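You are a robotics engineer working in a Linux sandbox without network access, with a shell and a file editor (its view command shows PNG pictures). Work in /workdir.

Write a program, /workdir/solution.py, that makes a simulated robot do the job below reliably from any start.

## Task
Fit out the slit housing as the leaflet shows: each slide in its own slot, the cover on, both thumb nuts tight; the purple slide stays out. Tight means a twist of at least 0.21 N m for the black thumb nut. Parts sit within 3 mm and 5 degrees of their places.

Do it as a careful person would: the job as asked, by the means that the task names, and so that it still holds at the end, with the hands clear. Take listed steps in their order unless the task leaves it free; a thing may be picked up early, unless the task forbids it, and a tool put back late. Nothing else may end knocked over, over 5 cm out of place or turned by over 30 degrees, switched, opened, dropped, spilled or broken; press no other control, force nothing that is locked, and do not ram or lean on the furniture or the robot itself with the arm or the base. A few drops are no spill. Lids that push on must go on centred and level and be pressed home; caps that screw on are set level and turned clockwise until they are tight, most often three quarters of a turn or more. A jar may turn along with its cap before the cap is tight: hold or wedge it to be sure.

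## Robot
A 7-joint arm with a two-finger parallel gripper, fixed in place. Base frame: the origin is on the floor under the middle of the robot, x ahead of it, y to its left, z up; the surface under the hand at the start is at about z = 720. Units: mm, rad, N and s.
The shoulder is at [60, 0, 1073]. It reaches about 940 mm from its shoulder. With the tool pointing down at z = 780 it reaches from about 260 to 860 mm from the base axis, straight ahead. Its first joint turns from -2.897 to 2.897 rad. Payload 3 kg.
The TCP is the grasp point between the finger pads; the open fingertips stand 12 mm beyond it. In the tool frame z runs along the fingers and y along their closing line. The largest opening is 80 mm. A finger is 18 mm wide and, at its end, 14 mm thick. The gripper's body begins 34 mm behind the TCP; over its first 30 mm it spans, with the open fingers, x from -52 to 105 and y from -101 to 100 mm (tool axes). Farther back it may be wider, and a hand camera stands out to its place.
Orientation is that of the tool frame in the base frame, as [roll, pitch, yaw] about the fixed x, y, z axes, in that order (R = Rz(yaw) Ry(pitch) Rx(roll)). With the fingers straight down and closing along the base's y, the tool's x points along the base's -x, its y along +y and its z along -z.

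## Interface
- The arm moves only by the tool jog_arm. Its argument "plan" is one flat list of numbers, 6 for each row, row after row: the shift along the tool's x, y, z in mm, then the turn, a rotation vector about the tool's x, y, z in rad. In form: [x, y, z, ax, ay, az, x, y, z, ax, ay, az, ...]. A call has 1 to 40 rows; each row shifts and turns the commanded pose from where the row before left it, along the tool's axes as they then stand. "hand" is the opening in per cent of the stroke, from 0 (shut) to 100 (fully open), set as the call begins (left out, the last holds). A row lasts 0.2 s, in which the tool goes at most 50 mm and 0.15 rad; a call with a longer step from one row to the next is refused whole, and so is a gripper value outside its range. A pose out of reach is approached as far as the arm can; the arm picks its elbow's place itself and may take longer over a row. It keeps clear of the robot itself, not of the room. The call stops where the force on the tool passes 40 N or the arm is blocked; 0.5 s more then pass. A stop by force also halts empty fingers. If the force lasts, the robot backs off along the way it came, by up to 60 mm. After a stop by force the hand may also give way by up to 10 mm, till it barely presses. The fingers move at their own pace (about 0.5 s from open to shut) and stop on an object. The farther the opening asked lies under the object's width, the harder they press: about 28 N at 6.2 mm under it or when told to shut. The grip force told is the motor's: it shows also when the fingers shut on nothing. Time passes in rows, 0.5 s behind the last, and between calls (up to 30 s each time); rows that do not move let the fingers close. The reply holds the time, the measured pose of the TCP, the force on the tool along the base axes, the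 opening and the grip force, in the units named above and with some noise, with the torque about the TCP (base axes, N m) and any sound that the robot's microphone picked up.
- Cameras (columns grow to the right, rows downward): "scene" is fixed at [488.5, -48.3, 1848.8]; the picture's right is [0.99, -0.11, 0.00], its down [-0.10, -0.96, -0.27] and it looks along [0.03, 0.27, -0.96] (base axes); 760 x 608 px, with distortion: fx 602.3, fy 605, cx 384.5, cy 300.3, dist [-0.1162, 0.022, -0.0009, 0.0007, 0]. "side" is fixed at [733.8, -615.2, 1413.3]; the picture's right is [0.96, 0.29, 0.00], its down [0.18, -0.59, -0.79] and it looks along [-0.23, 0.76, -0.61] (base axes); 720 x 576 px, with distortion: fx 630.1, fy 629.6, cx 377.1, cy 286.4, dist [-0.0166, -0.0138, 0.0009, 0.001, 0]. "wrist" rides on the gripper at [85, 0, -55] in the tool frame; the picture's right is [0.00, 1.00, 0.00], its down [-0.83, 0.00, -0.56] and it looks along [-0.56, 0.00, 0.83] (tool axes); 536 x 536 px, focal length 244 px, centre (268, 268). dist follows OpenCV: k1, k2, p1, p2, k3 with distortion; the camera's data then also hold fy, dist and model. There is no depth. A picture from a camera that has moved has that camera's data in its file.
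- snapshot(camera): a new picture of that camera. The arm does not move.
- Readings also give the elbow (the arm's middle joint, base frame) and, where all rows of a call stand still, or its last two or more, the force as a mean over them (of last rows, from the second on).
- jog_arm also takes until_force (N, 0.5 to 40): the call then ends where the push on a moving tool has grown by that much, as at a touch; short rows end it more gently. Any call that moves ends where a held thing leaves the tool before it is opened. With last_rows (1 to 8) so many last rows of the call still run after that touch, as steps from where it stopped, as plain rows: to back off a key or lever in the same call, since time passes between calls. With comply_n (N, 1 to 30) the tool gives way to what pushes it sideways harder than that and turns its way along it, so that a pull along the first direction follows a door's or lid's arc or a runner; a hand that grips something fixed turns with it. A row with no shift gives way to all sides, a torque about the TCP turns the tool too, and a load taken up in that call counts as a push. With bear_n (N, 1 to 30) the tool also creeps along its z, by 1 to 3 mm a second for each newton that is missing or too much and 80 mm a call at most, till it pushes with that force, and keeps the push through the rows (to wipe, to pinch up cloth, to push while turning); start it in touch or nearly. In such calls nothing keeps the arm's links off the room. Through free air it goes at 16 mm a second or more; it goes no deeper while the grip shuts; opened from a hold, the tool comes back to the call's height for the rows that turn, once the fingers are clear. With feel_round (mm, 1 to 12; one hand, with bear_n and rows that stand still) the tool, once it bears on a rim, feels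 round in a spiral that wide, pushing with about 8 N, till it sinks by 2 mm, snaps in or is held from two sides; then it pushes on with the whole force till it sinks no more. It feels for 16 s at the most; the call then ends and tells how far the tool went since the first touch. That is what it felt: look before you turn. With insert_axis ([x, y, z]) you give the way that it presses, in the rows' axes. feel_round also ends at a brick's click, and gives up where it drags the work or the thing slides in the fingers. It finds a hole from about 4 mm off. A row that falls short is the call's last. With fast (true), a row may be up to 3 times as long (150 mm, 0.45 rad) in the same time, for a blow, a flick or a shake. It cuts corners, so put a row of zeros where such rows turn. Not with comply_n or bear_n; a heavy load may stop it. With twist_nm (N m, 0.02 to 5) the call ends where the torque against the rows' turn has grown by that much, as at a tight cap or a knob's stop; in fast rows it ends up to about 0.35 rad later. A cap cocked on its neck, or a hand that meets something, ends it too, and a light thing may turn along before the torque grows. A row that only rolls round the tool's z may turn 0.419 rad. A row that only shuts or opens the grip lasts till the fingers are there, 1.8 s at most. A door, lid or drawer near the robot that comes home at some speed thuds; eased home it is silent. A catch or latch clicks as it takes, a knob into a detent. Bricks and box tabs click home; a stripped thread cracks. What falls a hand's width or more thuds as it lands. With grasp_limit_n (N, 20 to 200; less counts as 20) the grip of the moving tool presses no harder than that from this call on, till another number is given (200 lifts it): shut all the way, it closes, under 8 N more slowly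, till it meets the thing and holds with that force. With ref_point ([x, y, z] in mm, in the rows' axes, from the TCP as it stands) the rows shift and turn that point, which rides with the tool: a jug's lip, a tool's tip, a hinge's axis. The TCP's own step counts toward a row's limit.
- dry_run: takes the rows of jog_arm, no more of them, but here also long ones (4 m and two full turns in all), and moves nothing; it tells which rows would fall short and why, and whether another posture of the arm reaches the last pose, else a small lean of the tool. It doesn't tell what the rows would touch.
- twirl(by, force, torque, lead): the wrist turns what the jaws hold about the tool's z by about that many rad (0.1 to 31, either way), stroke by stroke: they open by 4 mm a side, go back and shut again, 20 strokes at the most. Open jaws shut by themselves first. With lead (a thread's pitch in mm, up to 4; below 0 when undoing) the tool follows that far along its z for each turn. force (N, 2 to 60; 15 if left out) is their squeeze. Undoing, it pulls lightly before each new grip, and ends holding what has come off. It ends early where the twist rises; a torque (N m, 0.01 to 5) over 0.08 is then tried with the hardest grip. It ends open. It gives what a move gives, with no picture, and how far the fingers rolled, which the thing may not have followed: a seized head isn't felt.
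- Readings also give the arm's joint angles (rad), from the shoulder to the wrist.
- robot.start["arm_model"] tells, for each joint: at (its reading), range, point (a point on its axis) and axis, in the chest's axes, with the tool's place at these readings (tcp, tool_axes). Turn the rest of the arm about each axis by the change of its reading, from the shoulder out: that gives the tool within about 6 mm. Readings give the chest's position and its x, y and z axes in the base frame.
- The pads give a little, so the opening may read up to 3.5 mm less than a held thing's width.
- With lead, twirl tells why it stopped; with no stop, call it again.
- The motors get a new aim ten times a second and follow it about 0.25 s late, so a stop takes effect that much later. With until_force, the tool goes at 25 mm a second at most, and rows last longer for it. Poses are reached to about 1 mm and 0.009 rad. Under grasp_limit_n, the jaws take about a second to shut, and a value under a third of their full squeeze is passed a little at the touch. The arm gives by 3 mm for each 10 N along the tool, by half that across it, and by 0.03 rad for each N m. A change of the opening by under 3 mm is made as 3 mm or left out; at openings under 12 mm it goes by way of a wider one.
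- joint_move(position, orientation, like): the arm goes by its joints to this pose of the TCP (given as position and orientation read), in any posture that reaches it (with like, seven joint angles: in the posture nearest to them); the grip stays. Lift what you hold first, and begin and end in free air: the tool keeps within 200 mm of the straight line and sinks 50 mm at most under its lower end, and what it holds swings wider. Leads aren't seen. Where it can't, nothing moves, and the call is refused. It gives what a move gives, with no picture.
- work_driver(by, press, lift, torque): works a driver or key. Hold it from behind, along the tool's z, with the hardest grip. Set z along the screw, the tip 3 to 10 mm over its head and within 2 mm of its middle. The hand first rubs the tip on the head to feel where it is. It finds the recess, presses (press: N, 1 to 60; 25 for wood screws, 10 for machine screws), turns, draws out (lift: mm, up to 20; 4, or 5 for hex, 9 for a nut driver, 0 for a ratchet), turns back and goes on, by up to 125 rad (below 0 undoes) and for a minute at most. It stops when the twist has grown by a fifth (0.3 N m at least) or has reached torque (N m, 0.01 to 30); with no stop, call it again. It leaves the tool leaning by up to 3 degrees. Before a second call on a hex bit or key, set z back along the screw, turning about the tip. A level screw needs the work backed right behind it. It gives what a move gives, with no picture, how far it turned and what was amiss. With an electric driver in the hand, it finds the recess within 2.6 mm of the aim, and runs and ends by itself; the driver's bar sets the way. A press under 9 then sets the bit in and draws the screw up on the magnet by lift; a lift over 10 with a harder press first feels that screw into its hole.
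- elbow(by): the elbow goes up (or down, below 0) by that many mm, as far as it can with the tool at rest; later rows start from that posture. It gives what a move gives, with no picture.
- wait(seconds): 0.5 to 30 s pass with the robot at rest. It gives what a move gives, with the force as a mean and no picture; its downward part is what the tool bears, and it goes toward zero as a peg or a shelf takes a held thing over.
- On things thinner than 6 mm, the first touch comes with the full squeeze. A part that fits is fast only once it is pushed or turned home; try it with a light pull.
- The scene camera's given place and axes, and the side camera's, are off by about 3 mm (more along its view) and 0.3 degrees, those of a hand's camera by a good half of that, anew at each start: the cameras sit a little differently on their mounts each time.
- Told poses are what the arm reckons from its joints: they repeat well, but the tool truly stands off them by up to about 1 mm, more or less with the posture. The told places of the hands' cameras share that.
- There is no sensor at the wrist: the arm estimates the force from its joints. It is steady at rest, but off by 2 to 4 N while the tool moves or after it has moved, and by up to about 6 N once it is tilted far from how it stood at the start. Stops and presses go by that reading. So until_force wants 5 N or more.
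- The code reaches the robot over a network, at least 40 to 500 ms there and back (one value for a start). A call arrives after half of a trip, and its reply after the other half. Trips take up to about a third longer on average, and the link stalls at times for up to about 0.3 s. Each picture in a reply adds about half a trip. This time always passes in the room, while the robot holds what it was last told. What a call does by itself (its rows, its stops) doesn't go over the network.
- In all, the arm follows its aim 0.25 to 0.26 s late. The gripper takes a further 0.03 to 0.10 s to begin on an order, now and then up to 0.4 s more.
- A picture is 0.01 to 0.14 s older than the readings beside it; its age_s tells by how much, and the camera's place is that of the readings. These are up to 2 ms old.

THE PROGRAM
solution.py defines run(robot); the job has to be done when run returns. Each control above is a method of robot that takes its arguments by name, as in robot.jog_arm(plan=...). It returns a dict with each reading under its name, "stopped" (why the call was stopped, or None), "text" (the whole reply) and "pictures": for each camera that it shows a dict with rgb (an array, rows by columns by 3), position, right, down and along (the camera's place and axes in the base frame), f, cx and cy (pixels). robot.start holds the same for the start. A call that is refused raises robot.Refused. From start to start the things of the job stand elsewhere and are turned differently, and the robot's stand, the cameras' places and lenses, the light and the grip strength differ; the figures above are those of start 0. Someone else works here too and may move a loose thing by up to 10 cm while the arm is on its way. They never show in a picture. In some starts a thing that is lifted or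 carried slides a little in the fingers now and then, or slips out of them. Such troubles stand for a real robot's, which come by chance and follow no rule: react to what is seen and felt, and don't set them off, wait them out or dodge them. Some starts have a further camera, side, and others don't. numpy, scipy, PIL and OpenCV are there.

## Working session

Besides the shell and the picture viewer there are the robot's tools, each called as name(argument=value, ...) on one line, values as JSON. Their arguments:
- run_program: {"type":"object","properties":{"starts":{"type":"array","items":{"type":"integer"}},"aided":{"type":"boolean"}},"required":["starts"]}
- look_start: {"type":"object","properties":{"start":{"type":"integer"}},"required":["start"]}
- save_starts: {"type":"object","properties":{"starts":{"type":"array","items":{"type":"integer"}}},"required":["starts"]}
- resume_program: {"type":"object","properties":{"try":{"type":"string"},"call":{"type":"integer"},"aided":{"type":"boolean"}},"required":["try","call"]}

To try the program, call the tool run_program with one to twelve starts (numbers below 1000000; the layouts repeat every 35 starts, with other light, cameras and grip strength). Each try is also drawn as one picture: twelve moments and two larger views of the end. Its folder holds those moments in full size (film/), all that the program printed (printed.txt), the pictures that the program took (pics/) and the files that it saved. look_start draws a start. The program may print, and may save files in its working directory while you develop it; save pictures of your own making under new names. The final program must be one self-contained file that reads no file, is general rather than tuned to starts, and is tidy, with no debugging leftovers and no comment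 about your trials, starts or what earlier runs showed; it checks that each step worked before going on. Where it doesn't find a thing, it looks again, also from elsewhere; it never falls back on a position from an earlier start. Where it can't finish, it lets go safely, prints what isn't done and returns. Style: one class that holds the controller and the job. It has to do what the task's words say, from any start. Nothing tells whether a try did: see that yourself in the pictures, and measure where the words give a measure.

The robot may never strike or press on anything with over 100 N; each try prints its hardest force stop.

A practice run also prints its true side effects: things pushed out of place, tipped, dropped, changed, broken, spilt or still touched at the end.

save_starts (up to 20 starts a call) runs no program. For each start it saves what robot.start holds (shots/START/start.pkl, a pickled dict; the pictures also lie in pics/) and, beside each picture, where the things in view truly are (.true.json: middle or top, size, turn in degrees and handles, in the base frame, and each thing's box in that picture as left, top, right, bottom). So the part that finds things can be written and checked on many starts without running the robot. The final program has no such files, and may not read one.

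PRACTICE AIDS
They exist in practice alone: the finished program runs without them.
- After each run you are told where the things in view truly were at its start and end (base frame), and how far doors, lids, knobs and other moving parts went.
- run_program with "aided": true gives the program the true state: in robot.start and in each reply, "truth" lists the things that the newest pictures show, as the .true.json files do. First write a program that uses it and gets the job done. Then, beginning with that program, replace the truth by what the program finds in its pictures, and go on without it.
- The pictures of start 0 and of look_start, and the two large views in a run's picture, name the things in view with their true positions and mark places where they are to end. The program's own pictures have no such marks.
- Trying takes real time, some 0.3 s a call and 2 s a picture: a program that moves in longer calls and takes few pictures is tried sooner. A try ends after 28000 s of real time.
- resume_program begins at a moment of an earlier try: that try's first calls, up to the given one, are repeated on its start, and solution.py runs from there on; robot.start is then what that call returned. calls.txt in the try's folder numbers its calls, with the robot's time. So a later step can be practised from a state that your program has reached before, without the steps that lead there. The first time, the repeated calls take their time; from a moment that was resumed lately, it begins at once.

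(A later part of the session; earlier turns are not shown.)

View /workdir/runs/076_start148/film.png

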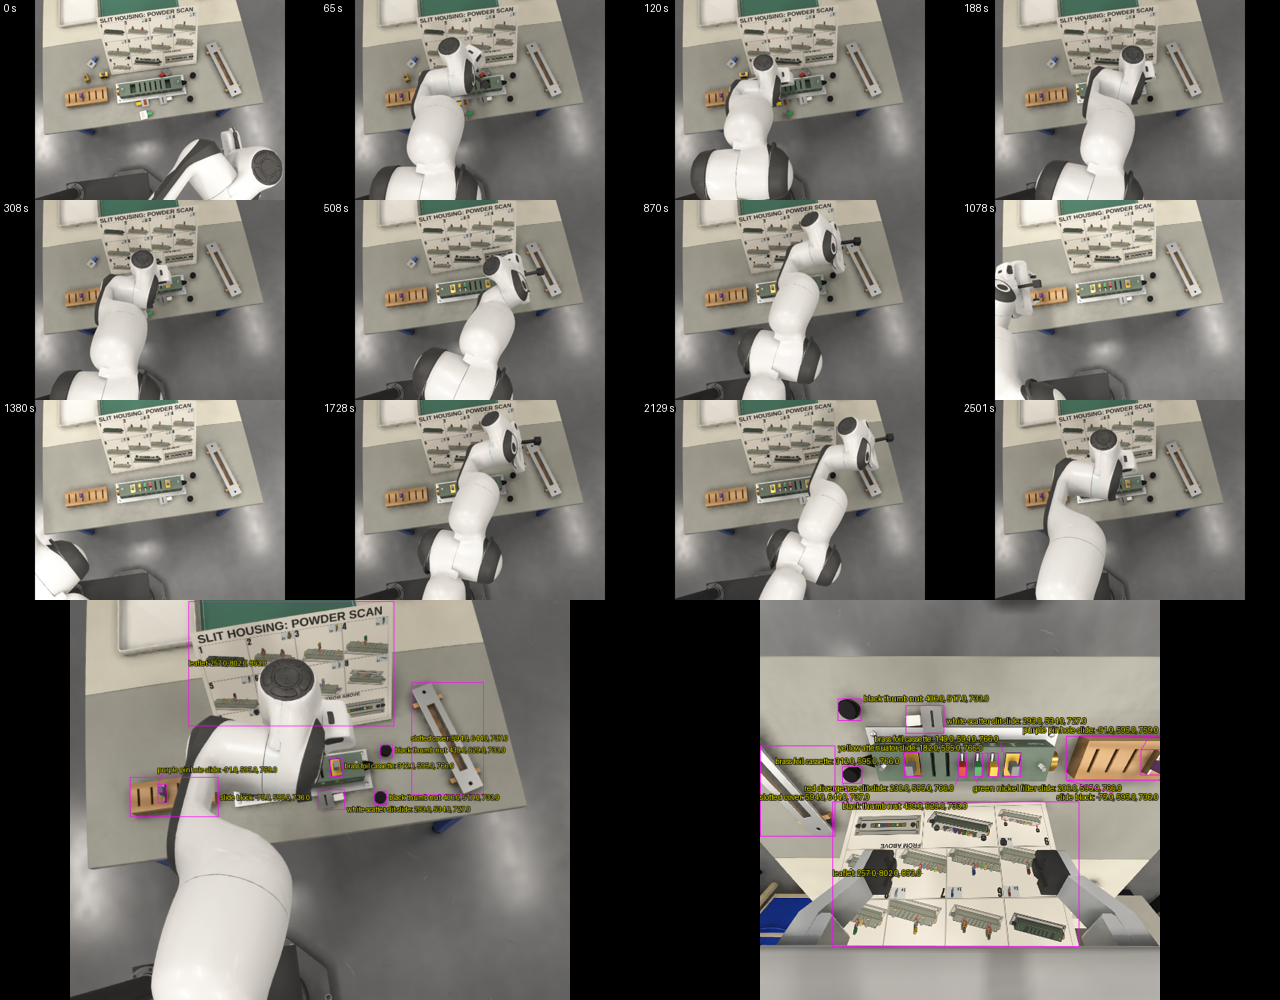

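View /workdir/runs/076_start150/film.png

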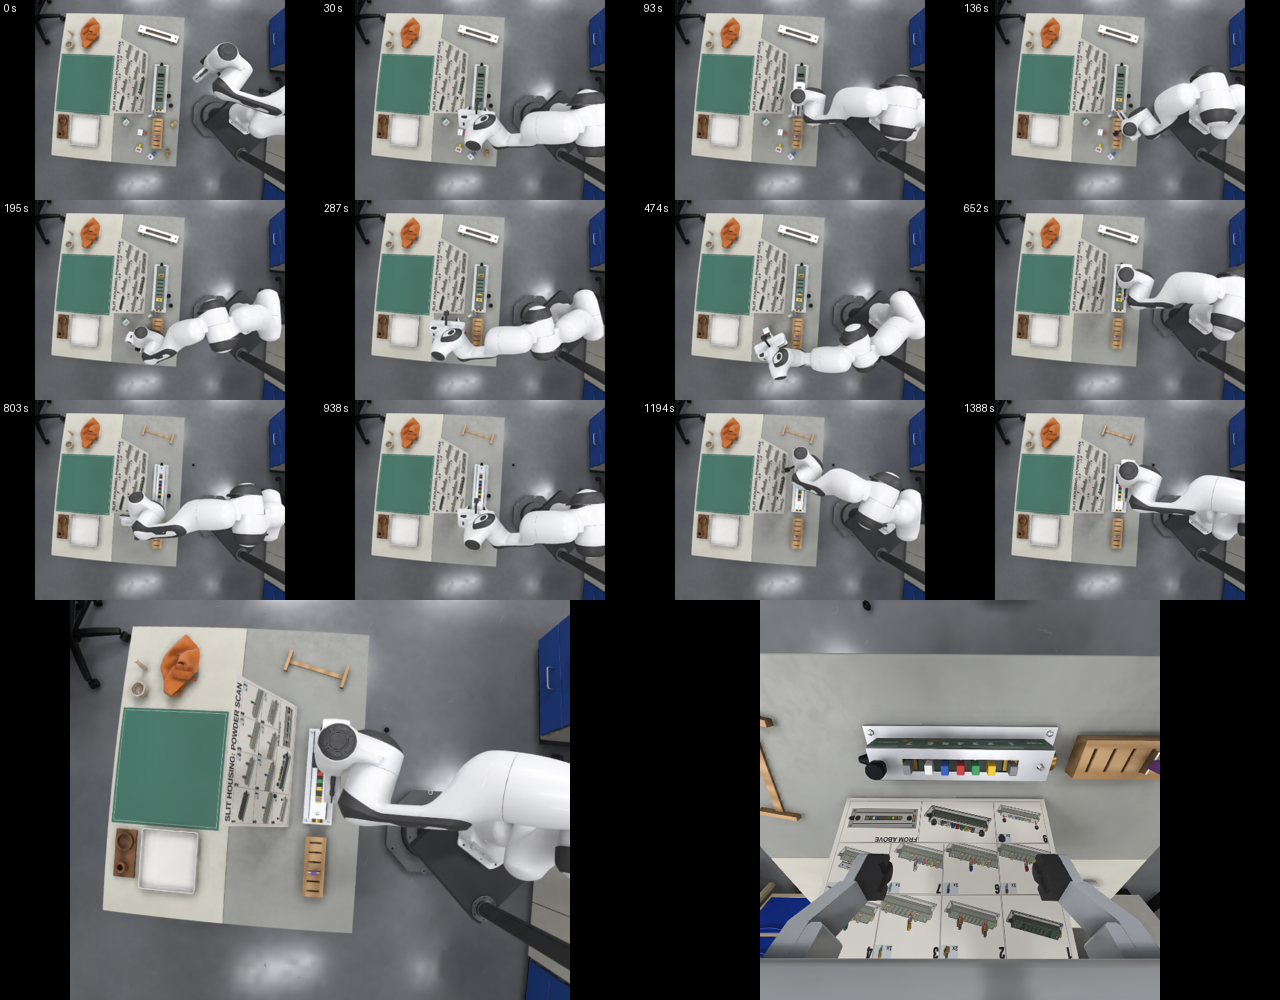

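```bash
cd /workdir; cat src/00_head.py src/10_models.py src/20_arm.py
```

```text
"""Fit out the slit housing as its leaflet shows.

The hand's camera surveys the bench, and models of the things are fitted to the
edges in its pictures.  Grips and paths are planned against these models.  Units
are mm, rad and N; a pose is a 4 x 4 matrix in the robot's base frame.
"""
import itertools
from collections import Counter
from types import SimpleNamespace

import cv2
import numpy as np
from scipy.spatial import KDTree
from scipy.spatial.transform import Rotation

X, Y, Z = np.eye(3)
DEG = np.pi / 180
BATCH = 3000  # points worked on at a time, to spare memory


def shift(x=0.0, y=0.0, z=0.0):
    pose = np.eye(4)
    pose[:3, 3] = x, y, z
    return pose


def turn(vector):
    pose = np.eye(4)
    pose[:3, :3] = cv2.Rodrigues(np.asarray(vector, float))[0]
    return pose


def flat(x, y, z, yaw):
    return shift(x, y, z) @ turn(yaw * Z)


def spread(xs=(0,), ys=(0,), zs=(0,), yaws=(0,)):
    """Level poses for all combinations of these places and turns."""
    x, y, z, yaw = np.array(list(itertools.product(xs, ys, zs, yaws)), float).T
    poses = np.tile(np.eye(4), (len(x), 1, 1))
    poses[:, :3, :3], poses[:, :3, 3] = Rotation.from_rotvec(yaw[:, None] * Z).as_matrix(), np.c_[x, y, z]
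    return poses


def steps(reach, step):
    return np.arange(-round(reach / step), round(reach / step) + 1) * step


def invert(pose):
    return np.linalg.inv(pose)


def raised(pose, height):
    return shift(0, 0, height) @ pose


def place(pose, points):
    return np.asarray(points, float) @ pose[:3, :3].T + pose[:3, 3]


def yaw_of(pose):
    return np.arctan2(pose[1, 0], pose[0, 0])


def lean_of(tool):
    """The angle between the fingers and straight down."""
    return np.arccos(np.clip(-tool[2, 2], -1, 1))


def end_on(in_hand):
    """Whether the hand's camera looks along a held part's z, so that its end hides the rest."""
    return abs(in_hand[:3, 2] @ CAMERA) > 0.96 * norm(CAMERA)


def rotvec(matrix):
    return Rotation.from_matrix(np.array(matrix[..., :3, :3])).as_rotvec()


def norm(vectors):
    return np.linalg.norm(vectors, axis=-1)


def apart(a, b):
    """Distance and angle between two poses."""
    return norm(a[:3, 3] - b[:3, 3]), norm(rotvec(invert(a) @ b))


def blend(a, b, share):
    pose = a @ turn(share * rotvec(invert(a) @ b))
    pose[:3, 3] = a[:3, 3] + share * (b[:3, 3] - a[:3, 3])
    return pose


def box(x0, x1, y0, y1, z0, z1, pose=np.eye(4)):
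    """A box is the pose of its middle, with its half sizes in the last row."""
    solid = pose @ shift((x0 + x1) / 2, (y0 + y1) / 2, (z0 + z1) / 2)
    solid[3, :3] = abs(x1 - x0) / 2, abs(y1 - y0) / 2, abs(z1 - z0) / 2
    return solid


def carry(pose, boxes):
    """The boxes as they stand when their frame has this pose (or these poses)."""
    boxes = np.array(boxes, float).reshape(-1, 4, 4)
    bare = boxes.copy()
    bare[:, 3, :3] = 0
    moved = np.asarray(pose)[..., None, :, :] @ bare
    moved[..., 3, :3] = boxes[:, 3, :3]
    return moved


def point_gaps(points, boxes):
    """Distance from each point to each box."""
    if len(points) > BATCH:
        return np.concatenate([point_gaps(half, boxes) for half in np.array_split(points, 2)])
    local = np.einsum("...kj,kji->...ki", points[..., None, :] - boxes[:, :3, 3], boxes[:, :3, :3])
    return norm(np.maximum(abs(local) - boxes[:, 3, :3], 0))


def box_gaps(movers, fixed, offsets=((0, 0, 0),), far=25.0):
    """Least gap, up to `far`, between the fixed boxes and each set of movers (n, m, 4, 4) at each offset."""
    offsets = np.array(offsets, float)
    gaps = np.full((len(movers), len(offsets)), far)
    reach = norm(movers[..., 3, :3])[..., None] + norm(offsets - offsets.mean(0)).max() + far
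    n, m, k = np.nonzero(point_gaps(movers[..., :3, 3] + offsets.mean(0), fixed) < reach)
    a, b = movers[n, m], fixed[k]
    own, other = a[:, :3, :3].transpose(0, 2, 1), b[:, :3, :3].transpose(0, 2, 1)
    axes = np.concatenate([own, other, np.cross(own[:, :, None], other[:, None]).reshape(-1, 9, 3)], 1)
    length = norm(axes)[..., None]
    axes = axes / np.maximum(length, 1e-3)
    radius = abs(axes @ a[:, :3, :3]) @ a[:, 3, :3, None] + abs(axes @ b[:, :3, :3]) @ b[:, 3, :3, None]
    gap = abs(axes @ (b[:, :3, 3:] - a[:, :3, 3:] - offsets.T)) - np.where(length > 1e-3, radius, np.inf)
    np.minimum.at(gaps, n, gap.max(1))
    return gaps


def hidden(eye, points, boxes):
    """Whether a box lies between the eye and each point."""
    if not len(boxes) or not len(points):
        return np.zeros(len(points), bool)
    if len(points) > BATCH:
        return np.concatenate([hidden(eye, half, boxes) for half in np.array_split(points, 2)])
    start = np.einsum("kj,kji->ki", eye - boxes[:, :3, 3], boxes[:, :3, :3])
    ray = np.einsum("nj,kji->nki", points - eye, boxes[:, :3, :3])
    ray[abs(ray) < 1e-9] = 1e-9
    half = boxes[:, 3, :3] - 0.15
    one, two = (-half - start) / ray, (half - start) / ray
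    enter, leave = np.minimum(one, two).max(-1), np.maximum(one, two).min(-1)
    return ((enter < leave) & (enter < 1) & (enter > 0)).any(1)


def edge(a, b, one, two=None, dark=(0, 0, 0), step=3.0, radius=0.0):
    """Points on an edge: place, direction, the normals of its faces, its dark side if known, and its rounding."""
    a, b = np.array(a, float), np.array(b, float)
    count = max(2, round(norm(b - a) / step))
    along = (b - a) / norm(b - a)
    ends = max(0.08, radius / norm(b - a))
    return [[a + (b - a) * (ends + (1 - 2 * ends) * (i + 0.5) / count), along, one, one if two is None else two, dark,
             [radius] * 3] for i in range(count)]


def box_edges(solid, step=3.0, keep=lambda point: True, radius=0.0):
    axes, half, points = solid[:3, :3].T, solid[3, :3], []
    for i, s, t in itertools.product(range(3), (-1, 1), (-1, 1)):
        j, k = (i + 1) % 3, (i + 2) % 3
        middle = solid[:3, 3] + s * half[j] * axes[j] + t * half[k] * axes[k]
        if keep(middle):
            points += edge(middle - half[i] * axes[i], middle + half[i] * axes[i], s * axes[j], t * axes[k],
                           step=step, radius=radius)
    return points


def opening_edges(x, half_x, half_y, z, chamfer=(0.0, 0.0), step=5.0, end_step=None):
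    """The dark outline of a rectangular hole in a level face; the chamfer is (width, depth)."""
    points = []
    walls = (X, half_x, Y, half_y, end_step or step), (Y, half_y, X, half_x, step)
    for (axis, half, along, length, pitch), side in itertools.product(walls, (1, -1)):
        out = side * axis
        low = x * X + half * out + (z - chamfer[1]) * Z
        slope = chamfer[0] * Z - chamfer[1] * out if chamfer[0] else Z
        points += edge(low - length * along, low + length * along, slope, dark=-out, step=pitch)
        if chamfer[0]:
            rim = low + chamfer[0] * out + chamfer[1] * Z
            points += edge(rim - length * along, rim + length * along, -slope, dark=-out, step=pitch)
    return points


def ring(count):
    return [np.cos(a) * X + np.sin(a) * Y for a in np.arange(count) * 2 * np.pi / count]


def hole_edges(x, radius, z):
    return [[x * X + radius * out + z * Z, np.cross(Z, out), Z, Z, -out, 0 * Z] for out in ring(12)]


def on_both_faces(points, middle):
    """The edges of a top face and their like on the underside, for a plate whose middle has this pose."""
    return [[place(middle, point * flip), *np.array(rest[:-1]) * flip @ middle[:3, :3].T, rest[-1]]
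            for flip in np.array([(1, 1, 1), (1, 1, -1)]) for point, *rest in points]


def drum_edges(radius, z0, z1, ends):
    """The edges that can outline a dark upright cylinder."""
    points = []
    for out in ring(24):
        side = np.cross(Z, out)
        points += edge(radius * out + z0 * Z, radius * out + z1 * Z, out + 0.13 * side, out - 0.13 * side, -out)
        points += [[radius * out + z * Z, side, up * Z, out, -out - up * Z, 0 * Z]
                   for z, up in ((z0, -1), (z1, 1))[:ends]]
    return points


def drum(radius, z0, z1, x=0.0):
    return [box(-radius, radius, -0.42 * radius, 0.42 * radius, z0, z1, flat(x, 0, 0, a * DEG))
            for a in range(0, 180, 45)]


def corners(boxes):
    signs = np.array(list(itertools.product((-1, 1), repeat=3)))
    return np.concatenate([place(solid, signs * solid[3, :3]) for solid in boxes])


def farthest_move(boxes, before, after):
    """How far any corner of the boxes goes between two poses."""
    return norm(place(after, corners(boxes)) - place(before, corners(boxes))).max()


def grain_of(rgb):
    """The edges of a picture, with their directions as doubled angles."""
    level = 0.35 + 0.65 * rgb.mean(2, keepdims=True)
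    slopes = [cv2.Sobel(rgb, -1, *order, scale=0.125) / level for order in ((1, 0), (0, 1))]
    dx, dy = [2 * slope - slope.mean(2, keepdims=True) for slope in slopes]
    power = (dx * dx + dy * dy).mean(2, keepdims=True)
    grain = np.dstack([(dx * dx - dy * dy).mean(2), 2 * (dx * dy).mean(2)]) / (power + 0.04 ** 2)
    return cv2.GaussianBlur(grain, (0, 0), 0.7)


def likeness(rgb, colour):
    """From 0 to 1, how much these colours, with the bench as 1, 1, 1, are like the named one."""
    *shares, spread_, dim, bright = COLOURS[colour]
    level = rgb.max(-1)
    off = norm(rgb / (rgb.sum(-1, keepdims=True) + 1e-6) - np.float32(shares)) / spread_
    return np.exp(-off ** 4) * np.clip((level - dim) / 0.2 + 1, 0, 1) * np.clip((bright - level) / 0.12 + 1, 0, 1)


def altered(record, **changes):
    return SimpleNamespace(**{**vars(record), **changes})


def model(shape, edges=(), screens=(), **more):
    """Boxes to keep clear of, edges to look for, and the boxes that can hide these edges."""
    return SimpleNamespace(shape=shape, edges=np.array(edges, float), screens=list(screens),
                           **{"outline": False, **more})



# The hand, in the tool frame, without its fingers.
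HAND = [box(-23, 23, -103, 103, -62, -34), box(-32, 32, -103, 103, -112, -62),
        box(-52, -25, -16, 16, -88, -45), box(-45, 45, -104, 104, -165, -112),
        box(-14, 14, -14, 14, -14, 14, shift(92.5, 0, -68.5) @ turn(-34 * DEG * Y)),
        box(-30, 30, -7, 7, -6, 6, shift(56, 0, -86) @ turn(-24 * DEG * Y))]
ROBOT = box(-90, 140, -85, 85, 0, 1150)  # its foot and shoulder
STAND = np.array([box(-205, 165, -130, 215, 700, 742), box(-190, -140, 145, 195, 740, 1300)])  # its plate and post
TIP = 12.0  # the fingertips stand this far beyond the TCP
PAD = np.array([(x, 0, z) for x in range(-8, 9, 2) for z in range(-9, 12, 2)], float)
DOWN = turn(np.pi * Y)  # fingers down, closing along y, camera on the -x side
CAMERA = np.array([85.0, 0.0, -55.0])
CAMERA_TILT = 34.2 * DEG

# The things.  Slides and cassettes have z from the foot to the tab; the others stand on z = 0.
BENCH_Z = 720.0
TOP = 50.0  # of the housing
SLOTS = (-48.0, -24.0, 0.0, 24.0, 48.0)
POCKETS = (-81.5, 81.5)
STUDS = (-127.5, 127.5)
STUD_TOP = TOP + 20.0
LENGTH, SHOULDER = 59.0, 34.0  # of a slide or cassette, and where its tab begins
TAB = box(-6, 6, -8, 8, SHOULDER + 1, LENGTH)
PLATE = box(-1.5, 1.5, -20, 20, 0, SHOULDER)
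CASE = box(-11, 11, -20, 20, 0, SHOULDER)
BODY = box(-145, 145, -30, 30, 0, TOP)
WOOD = box(-100, 100, -35, 35, 0, 32)
LID = box(-145, 145, -27, 27, 0, 6)
UNDER_LID = box(-145, 145, -40, 40, -24, -7)  # fingers that reach down here would hold it too high over the housing
REST_TOP = 14.0
REST = [box(-99, 99, -8, 8, 0, 4)] + [box(x - 6, x + 6, -41, 41, 0, REST_TOP) for x in (-105, 105)]
BOARD = shift(0, 0, 5.8) @ turn(60 * DEG * X)  # the leaflet's face, from the middle of its lower edge
PRINT = [(-210, 0, 210, 0), (-210, 0, -210, 200), (210, 0, 210, 200), (-202, 8.5, 202, 8.5), (-202, 96.5, 202, 96.5),
         (50, 9, 50, 96), (-103, 9, -103, 96), (56, 25.5, 193, 25.5), (56, 66.5, 193, 66.5), (56, 26, 56, 66)]
PLAN_VIEW = np.array([124.0, 46.0, 0.0])  # the middle of the leaflet's picture from above
LYING = turn(np.pi / 2 * Y)
KNOB = box(-7, 7, -13.3, 13.3, 12, 26)

# Places at which to try a part that meets a rim, across and along the jaws' closing line.
ALONG = 2.4 * np.array([(0, 0), (1, 0), (-1, 0), (2, 0), (-2, 0), (3, 0), (-3, 0), (0, 0.8), (0, -0.8),
                        (0.5, 0), (-0.5, 0), (4, 0), (-4, 0)])
AROUND = 1.6 * np.array([(0, 0), (1, 0), (-1, 0), (0, 1), (0, -1), (2, 0), (-2, 0), (1, 1), (-1, -1), (1, -1), (-1, 1)])
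BESIDE = 2.2 * np.array([(0, 0), (0, 1), (0, -1), (1, 0), (-1, 0), (2.5, 0), (-2.5, 0)])

# Besides its shape and edges, a part has
#   coloured, dabs: the middle of its coloured piece, and how far from it the colour is sampled
#   rests: the ways it rests on the bench
#   spins: the turns about z that leave it alike
#   entry, caught, fall: the heights over its seat at which it first can touch, is surely caught, and may slide home
#   lean: how far the tool may lean at the seat
#   nudges: the places to try there
#   lane: the y in the housing's frame from which on it is safe to carry
#   handles: each a box, the axis to close along and a cost
MODELS = {
    "slide": model(
        [PLATE, TAB], box_edges(PLATE, 4, lambda p: p[0] != 0) + box_edges(TAB, 3, radius=1.15), [PLATE, TAB],
        coloured=(0, 0, 46.5), dabs=(3, 4, 8), rests=[shift(0, 0, 1.5) @ turn(82.6 * DEG * Y)], spins=[0],
        entry=34, caught=28, fall=21, lean=56, nudges=ALONG, lane=-70,
        handles=[(TAB, 1, 0), (TAB, 0, 0.3), (PLATE, 1, 0.5), (TAB, 2, 0.7),
                 (box(-1.5, 1.5, -8, 8, 0, LENGTH), 2, 0.7)]),
    "cassette": model(
        [CASE, TAB], box_edges(CASE, 4) + box_edges(TAB, 3, radius=1.15)
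        + on_both_faces(opening_edges(0, 8.5, 13.3, 11, step=4), shift(0, 0, 16) @ LYING), [CASE, TAB],
        coloured=(0, 0, 17), dabs=(8, 16, 13),
        rests=[np.eye(4), shift(0, 0, 11) @ LYING, shift(0, 0, 20) @ LYING @ turn(np.pi / 2 * Z)],
        spins=[0], entry=34, caught=22, fall=14, lean=56, nudges=ALONG, lane=14,
        handles=[(TAB, 0, 0), (TAB, 1, 0), (CASE, 1, 0.8), (box(-6, 6, -8, 8, 0, LENGTH), 2, 1.0)]),
    "nut": model(
        drum(13.5, 11, 26) + drum(9, 0, 11), drum_edges(13.2, 11, 26, 2) + drum_edges(8.5, 0, 9, 1),
        drum(11.9, 11.5, 25.5) + drum(7.6, 0.5, 12), outline=True,
        coloured=(0, 0, 15), dabs=(3, 4, 8),
        rests=[np.eye(4), shift(0, 0, 13.5) @ LYING, shift(0, 0, 26) @ turn(np.pi * Y)],
        spins=range(0, 180, 15), entry=13, caught=12, fall=0, lean=50, nudges=BESIDE, lane=14,
        handles=[(KNOB, 1, 0), (box(-6, 6, -6, 6, 0, 26), 2, 1.5)]),
    "cover": model(
        [LID], box_edges(LID, 8, lambda p: p[2] != 3)
        + on_both_faces(opening_edges(0, 91, 10, 3, step=8, end_step=2.5)
                        + [p for x in STUDS for p in hole_edges(x, 4.7, 3)], shift(0, 0, 3)),
        coloured=(0, 0, 3), rests=[np.eye(4)], spins=[0], entry=25, caught=13, fall=9, lean=50, nudges=AROUND, lane=0,
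        handles=[(box(x - 9, x + 9, -27, 27, 0, 6), 1, abs(x) / 50) for x in (0, -30, 30, -60, 60)]
        + [(box(x - 9, x + 9, y - 8, y + 8, 0, 6), 2, 1.5 + abs(x) / 50) for x in (0, -45, 45) for y in (-19, 19)]),
< truncated lines 336-394 >
..._SURVEY = [(-230, -70, 260, 1), (-400, 10, 260, 1), (-450, 170, 260, 0), (-340, 190, 280, 0), (-260, 70, 280, 0),
                 (-110, -60, 250, 0), (20, 40, 280, 0), (150, -60, 250, 0), (290, -50, 260, 1), (410, 70, 260, 1)]


class SlitHousingJob:
    """The robot's controller and the job."""

    def __init__(self, robot):
        self.robot = robot
        self.things = {}
        self.held = None  # the name of the part in the hand
        self.in_hand = self.as_taken = np.eye(4)  # its pose in the tool frame, as last seen and as last known to be
        self.held_width = 0.0
        self.pinch = np.zeros(3)  # the middle of the pads' touch on it
        self.release = 80.0  # the opening that frees it
        self.slant = 0.0  # at which it was taken
        self.views = []
        self.places = {}  # where each part belongs, in the housing's frame, in the leaflet's order
        self.postures = {}
        self.bench = None
        self.grey = None
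        self.mount = np.eye(4)  # the true camera frame in the told one
        self.done = []
        self.last_seen = {}
        self.searches = Counter()
        self.failed_grips = []
        self.barred = []  # postures that the robot has refused
        self.note(robot.start)
        self.aim = self.pose
        model = robot.start["arm_model"]
        axes, origin = np.array(robot.start["chest axes"]), np.array(robot.start["chest position"])
        self.rest = np.array(model["at"])
        self.low, self.high = np.array(model["range"]).T
        self.pivots = np.array(model["point"]) @ axes + origin
        self.axes = np.array(model["axis"]) @ axes
        self.axes /= norm(self.axes)[:, None]
        self.tool = shift(*(np.array(model["tcp"]) @ axes + origin)) @ turn(
            rotvec((np.array(model["tool_axes"]) @ axes).T))

    # ------------------------------------------------------------ kinematics

    def forward(self, joints):
        """Tool poses, joint pivots and joint axes for rows of joint angles."""
        count = len(joints)
        rot, origin = np.tile(np.eye(3), (count, 1, 1)), np.zeros((count, 3))
        pivots, axes = np.zeros((count, 7, 3)), np.zeros((count, 7, 3))
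        for i, (pivot, axis) in enumerate(zip(self.pivots, self.axes)):
            pivots[:, i], axes[:, i] = rot @ pivot + origin, rot @ axis
            angle = (joints[:, i] - self.rest[i])[:, None, None]
            cross = np.cross(np.eye(3), axis)
            rot = rot @ (np.eye(3) + np.sin(angle) * cross + (1 - np.cos(angle)) * cross @ cross)
            origin = pivots[:, i] - rot @ pivot
        poses = np.tile(np.eye(4), (count, 1, 1))
        poses[:, :3, :3], poses[:, :3, 3] = rot, origin
        return poses @ self.tool, pivots, axes

    def solve(self, goals, joints, rounds=45, ease=0.25, facing=True):
        """Joint angles for the goal poses, or for their places alone, from these seeds; also which were reached."""
        joints = np.array(joints, float)
        goals = np.broadcast_to(goals, (len(joints), 4, 4))
        middle, span = (self.high + self.low) / 2, (self.high - self.low) / 2
        for left in range(rounds, -1, -1):
            poses, pivots, axes = self.forward(joints)
            error = np.hstack([(goals[:, :3, 3] - poses[:, :3, 3]) / 300,
                               facing * rotvec(goals[:, :3, :3] @ poses[:, :3, :3].transpose(0, 2, 1))])
            if not left:
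                return joints, norm(error) < 0.003
            columns = np.concatenate([np.cross(axes, poses[:, None, :3, 3] - pivots) / 300, facing * axes], 2)
            rows = columns.transpose(0, 2, 1)
            drift = -ease * (left > 8) * ((joints - middle) / span) ** 5
            drift[:, 2] -= 0.2 * ease * (left > 8) * joints[:, 2]
            wanted = error[..., None] - rows @ drift[..., None]
            step = drift + (columns @ np.linalg.solve(rows @ columns + 1e-3 * np.eye(6), wanted))[..., 0]
            step /= np.maximum(1, abs(step).max(1, keepdims=True) / 0.4)
            joints = np.clip(joints + step, self.low + 0.04, self.high - 0.04)

    def in_reach(self, poses):
        """Whether the stretched arm would be long enough for these poses of the tool."""
        wrist, shoulder = place(invert(self.tool), self.pivots[5]), self.pivots[1] - poses[:, :3, 3]
        local = np.einsum("ni,nij->nj", shoulder, poses[:, :3, :3])
        span = norm(self.pivots[3] - self.pivots[1]) + norm(self.pivots[5] - self.pivots[3])
        return np.hypot(norm(local[:, :2]) - norm(wrist[:2]), local[:, 2] - wrist[2]) < span + 5

    def strain(self, joints):
        """How awkward a posture is: near its joints' ends, stretched, or with the elbow out."""
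        room = np.minimum(joints - self.low, self.high - joints)
        return ((np.maximum(0, 0.45 - room) ** 2).sum(-1) * 12 + 0.3 * joints[..., 2] ** 2
                + 0.08 * joints[..., 4] ** 2 + 6 * np.maximum(0, 0.9 - joints[..., 3]) ** 2)

    def posture(self, poses, leave_out=(), seed=None):
        """The best posture at the first pose from which the arm passes through the others."""
        offset = poses[0][:3, 3] - self.pivots[0]
        bearing = np.arctan2(offset[1], offset[0])
        seeds = [[bearing + swing, 0.4, -swing, 2.0, roll, 0.7, spin] for swing, roll, spin in
                 itertools.product((-0.6, 0, 0.6), (-1.2, 0, 1.2), (-2.6, -0.8, 1.0))]
        first, good = self.solve(poses[0], seeds if seed is None else [seed])
        first = joints = first[good]
        cost = np.zeros(len(first))
        for pose in poses:
            if not len(first):
                return None, np.inf
            after, good = self.solve(pose, joints, 14, 0.1)
            good &= (abs(after - joints).max(1) < 1.2) & (self.link_gaps(after, leave_out) > 5)
            first, joints, cost = first[good], after[good], np.maximum(cost, self.strain(after))[good]
        if not len(first):
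            return None, np.inf
        best = np.argmin(cost + 0.02 * abs(first - self.joints).sum(1))
        return first[best], cost[best]

    # ------------------------------------------------------------ clearance

    @staticmethod
    def fingers(opening):
        inner = opening / 2
        return [part for s in (-1, 1) for part in (
            box(-9, 9, s * inner, s * (inner + 14), -12, TIP),
            box(-10, 10, s * (inner + 2), s * (inner + 21), -22, -12),
            box(-11, 11, s * (inner + 4), s * (inner + 27), -36, -22))]

    def obstacles(self, leave_out=()):
        return np.concatenate([STAND] + [carry(thing.pose, thing.shape) for name, thing in self.things.items()
                                         if name not in leave_out and name != self.held])

    def load(self):
        """The boxes of the held part, in the tool frame."""
        if self.held is None:
            return []
        return list(carry(self.in_hand, self.things[self.held].shape))

    def gaps(self, poses, boxes, leave_out=()):
        """Least gap between the things and these boxes of the tool, at each pose."""
        return box_gaps(carry(np.array(poses), boxes), self.obstacles(leave_out))[:, 0]

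    def link_gaps(self, joints, leave_out=()):
        """Least gap between the things and the arm's links, taken as balls; refused postures count as touching."""
        poses, pivots, axes = self.forward(joints)
        shoulder, upper, elbow, wrist = pivots[:, 1], pivots[:, 2], pivots[:, 3], pivots[:, 5]
        centres, radii = zip(
            (poses[:, :3, 3] - 215 * poses[:, :3, 2], 58),
            *[(wrist + s * axes[:, 5], 62) for s in (-45, 0, 45)],
            *[(wrist + 80 * axes[:, 5] - s * axes[:, 4], 56) for s in (0, 50)],
            *[(elbow + s * (wrist - elbow), 95 + 6 * s) for s in (0, 0.25, 0.5, 0.75)],
            *[(shoulder + s * (upper - shoulder), 80) for s in (0.5, 0.75, 1)])
        gaps = (point_gaps(np.stack(centres, 1), self.obstacles(leave_out)).min(2) - radii).min(1, initial=100)
        for barred in self.barred:
            gaps = np.minimum(gaps, 150 * (abs(joints - barred).max(1) - 0.15))
        return gaps

    # ------------------------------------------------------------ motion

    def note(self, reply):
        self.reply = reply
        self.pose = shift(*reply["position"])
        self.pose[:3, :3] = Rotation.from_euler("xyz", reply["orientation"]).as_matrix()
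        self.joints = np.array(reply["joint angles"])
        self.width = reply["width"]
        if reply["stopped"] or "out of reach" in reply["text"]:
            self.aim = self.pose
        if self.held and self.width < self.held_width - 4:
            name = self.let_go()
            raise RuntimeError(f"the {name} slipped out of the fingers")

    def let_go(self):
        """Book the held part as lying where the hand has it, until a look tells better."""
        name, self.held = self.held, None
        self.things[name].pose = self.pose @ self.in_hand
        self.things[name].sure = self.things[name].seen_close = False
        return name

    def put_down(self):
        """Open the fingers round the held part; gives its name."""
        name = self.let_go()
        self.set_opening(self.release)
        return name

    def rows(self, goal, pace):
        distance, angle = apart(self.aim, goal)
        count = int(np.clip(np.ceil(max(distance / pace, angle / min(0.12, pace / 100))), 1, 40))
        stations = [blend(self.aim, goal, i / count) for i in range(count + 1)]
        moves = [invert(a) @ b for a, b in zip(stations, stations[1:])]
        return [float(v) for step in moves for v in (*step[:3, 3], *rotvec(step))]

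    def line(self, goal, pace=20.0, **options):
        """Move the tool along a straight line; tells why it stopped, if it did."""
        plan = self.rows(goal, pace)
        self.aim = goal
        self.note(self.robot.jog_arm(plan=plan, **options))
        return self.reply["stopped"]

    def feel(self, goal, pace=2.0, force=7.0):
        """Move gently toward the goal until something is met; tells how much of the way is left."""
        return apart(self.pose, goal)[0] if self.line(goal, pace, until_force=force) else 0.0

    def trim(self, goal, pace=5.0):
        """Move gently to the goal and take out what the arm falls short of it; tells whether the way was free."""
        aim = goal
        for _ in range(4):
            if self.feel(aim, pace, 9.0):
                return False
            distance, angle = apart(self.pose, goal)
            if distance < 0.35 and angle < 0.004:
                break
            aim = goal @ invert(self.pose) @ self.aim
        return True

    def rise(self):
        """Come straight up until the hand and its load are over what stands on the bench."""
        lowest = place(self.pose, corners(self.fingers(self.width) + self.load()))[:, 2].min() - self.bench[2, 3]
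        over_housing = point_gaps(self.pose[:3, 3], carry(self.bench, [BODY]))[0] < 60
        height = min(LIFT, LIFT + 20 * over_housing - lowest)
        if height > 8 and self.feel(raised(self.aim, height), 6.0, 18.0) > 15:
            if self.held:
                self.put_down()
            raise RuntimeError("the hand was caught on its way up")

    def set_opening(self, opening, **options):
        for _ in range(3):  # a stop halts the fingers on their way
            self.note(self.robot.jog_arm(plan=[0.0] * 18, hand=float(np.clip(opening / 0.8, 0, 100)), **options))
            if not self.reply["stopped"]:
                break

    def hop(self, pose, joints):
        try:
            reply = self.robot.joint_move(
                position=[float(v) for v in pose[:3, 3]], like=[float(v) for v in joints],
                orientation=[float(v) for v in Rotation.from_matrix(pose[:3, :3]).as_euler("xyz")])
        except self.robot.Refused:
            self.barred.append(joints)
            self.postures = {}
            raise
        self.aim = pose
        self.note(reply)
        return self.reply["stopped"]

    def detours(self, goal, joints):
        """Rows of postures that may lead to the goal: first the straight and low ones, at last some at random."""
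        count = int(max(2, np.ceil(abs(joints - self.joints).max() / 0.55), np.ceil(apart(self.pose, goal)[0] / 170)))
        shares = np.linspace(0, 1, count + 1)[:, None]
        direct = self.joints + shares * (joints - self.joints)
        sides = (0, 0), (0, -90), (0, 90), (-90, 0), (90, 0)
        ways = sorted(itertools.product((0, 25, 50, 90, 150, 240), (0, 60, 130), (0, -1, 1), sides),
                      key=lambda way: way[0] + way[1] * (4 if self.held else 1) + 20 * abs(way[2]) + 80 * any(way[3]))
        for up, back, lag, side in ways:  # with a lag, the tool moves mostly before it turns, or mostly after
            poses, progress = self.forward(direct)[0], np.clip((1 + abs(lag)) * shares - max(0, lag), 0, 1)
            swerve = up * Z - back * self.bench[:3, 1] + np.outer(np.linspace(*side, count + 1), self.bench[:3, 0])
            poses[:, :3, 3] = self.pose[:3, 3] + progress * (goal - self.pose)[:3, 3] + swerve
            stations = self.solve(poses, direct, 8, facing=False)[0]
            yield stations[1:-1]
            if up or any(side):
                yield stations
        random = np.random.default_rng(len(self.failed_grips))
        for size in np.linspace(0.1, 0.8, 80):
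            swerve = size * (random.normal(0, 0.6, 7) - (0, 0.6, 0, 0.4, 0, 0, 0))
            yield np.clip(direct + (0.3 + 0.7 * np.sin(np.pi * shares)) * swerve, self.low + 0.05, self.high - 0.05)

    def route(self, goal, joints):
        """Stations of a free way to the goal pose in the given posture."""
        solids = HAND + self.fingers(self.width) + self.load()
        fixed = np.concatenate([self.obstacles(), carry(self.bench, [CLUTTER]), [ROBOT]])
        for stations in self.detours(goal, joints):
            way = np.vstack([self.joints, stations, joints])
            if abs(np.diff(way, axis=0)).max() > 1.1:
                continue
            fine = np.vstack([np.linspace(a, b, 12) for a, b in zip(way, way[1:])])
            gaps = np.minimum(box_gaps(carry(self.forward(fine)[0], solids), fixed)[:, 0], self.link_gaps(fine))
            ends = np.minimum(gaps[0] - 2 + np.arange(len(gaps)), gaps[-1] - 2 + np.arange(len(gaps))[::-1])
            if (gaps > np.minimum(15, ends)).all():
                return list(zip([*self.forward(stations)[0], goal], way[1:]))
        return None

    def travel(self, goal, joints=None):
        """Go through free air to the goal pose."""
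        if joints is None:
            joints = self.posture([goal])[0]
        stations = None if joints is None else self.route(goal, joints)
        if stations is None:
            raise RuntimeError("there is no free way for the arm")
        for pose, station in stations:
            if self.hop(pose, station):
                raise RuntimeError("a move was stopped: " + self.reply["stopped"])
```

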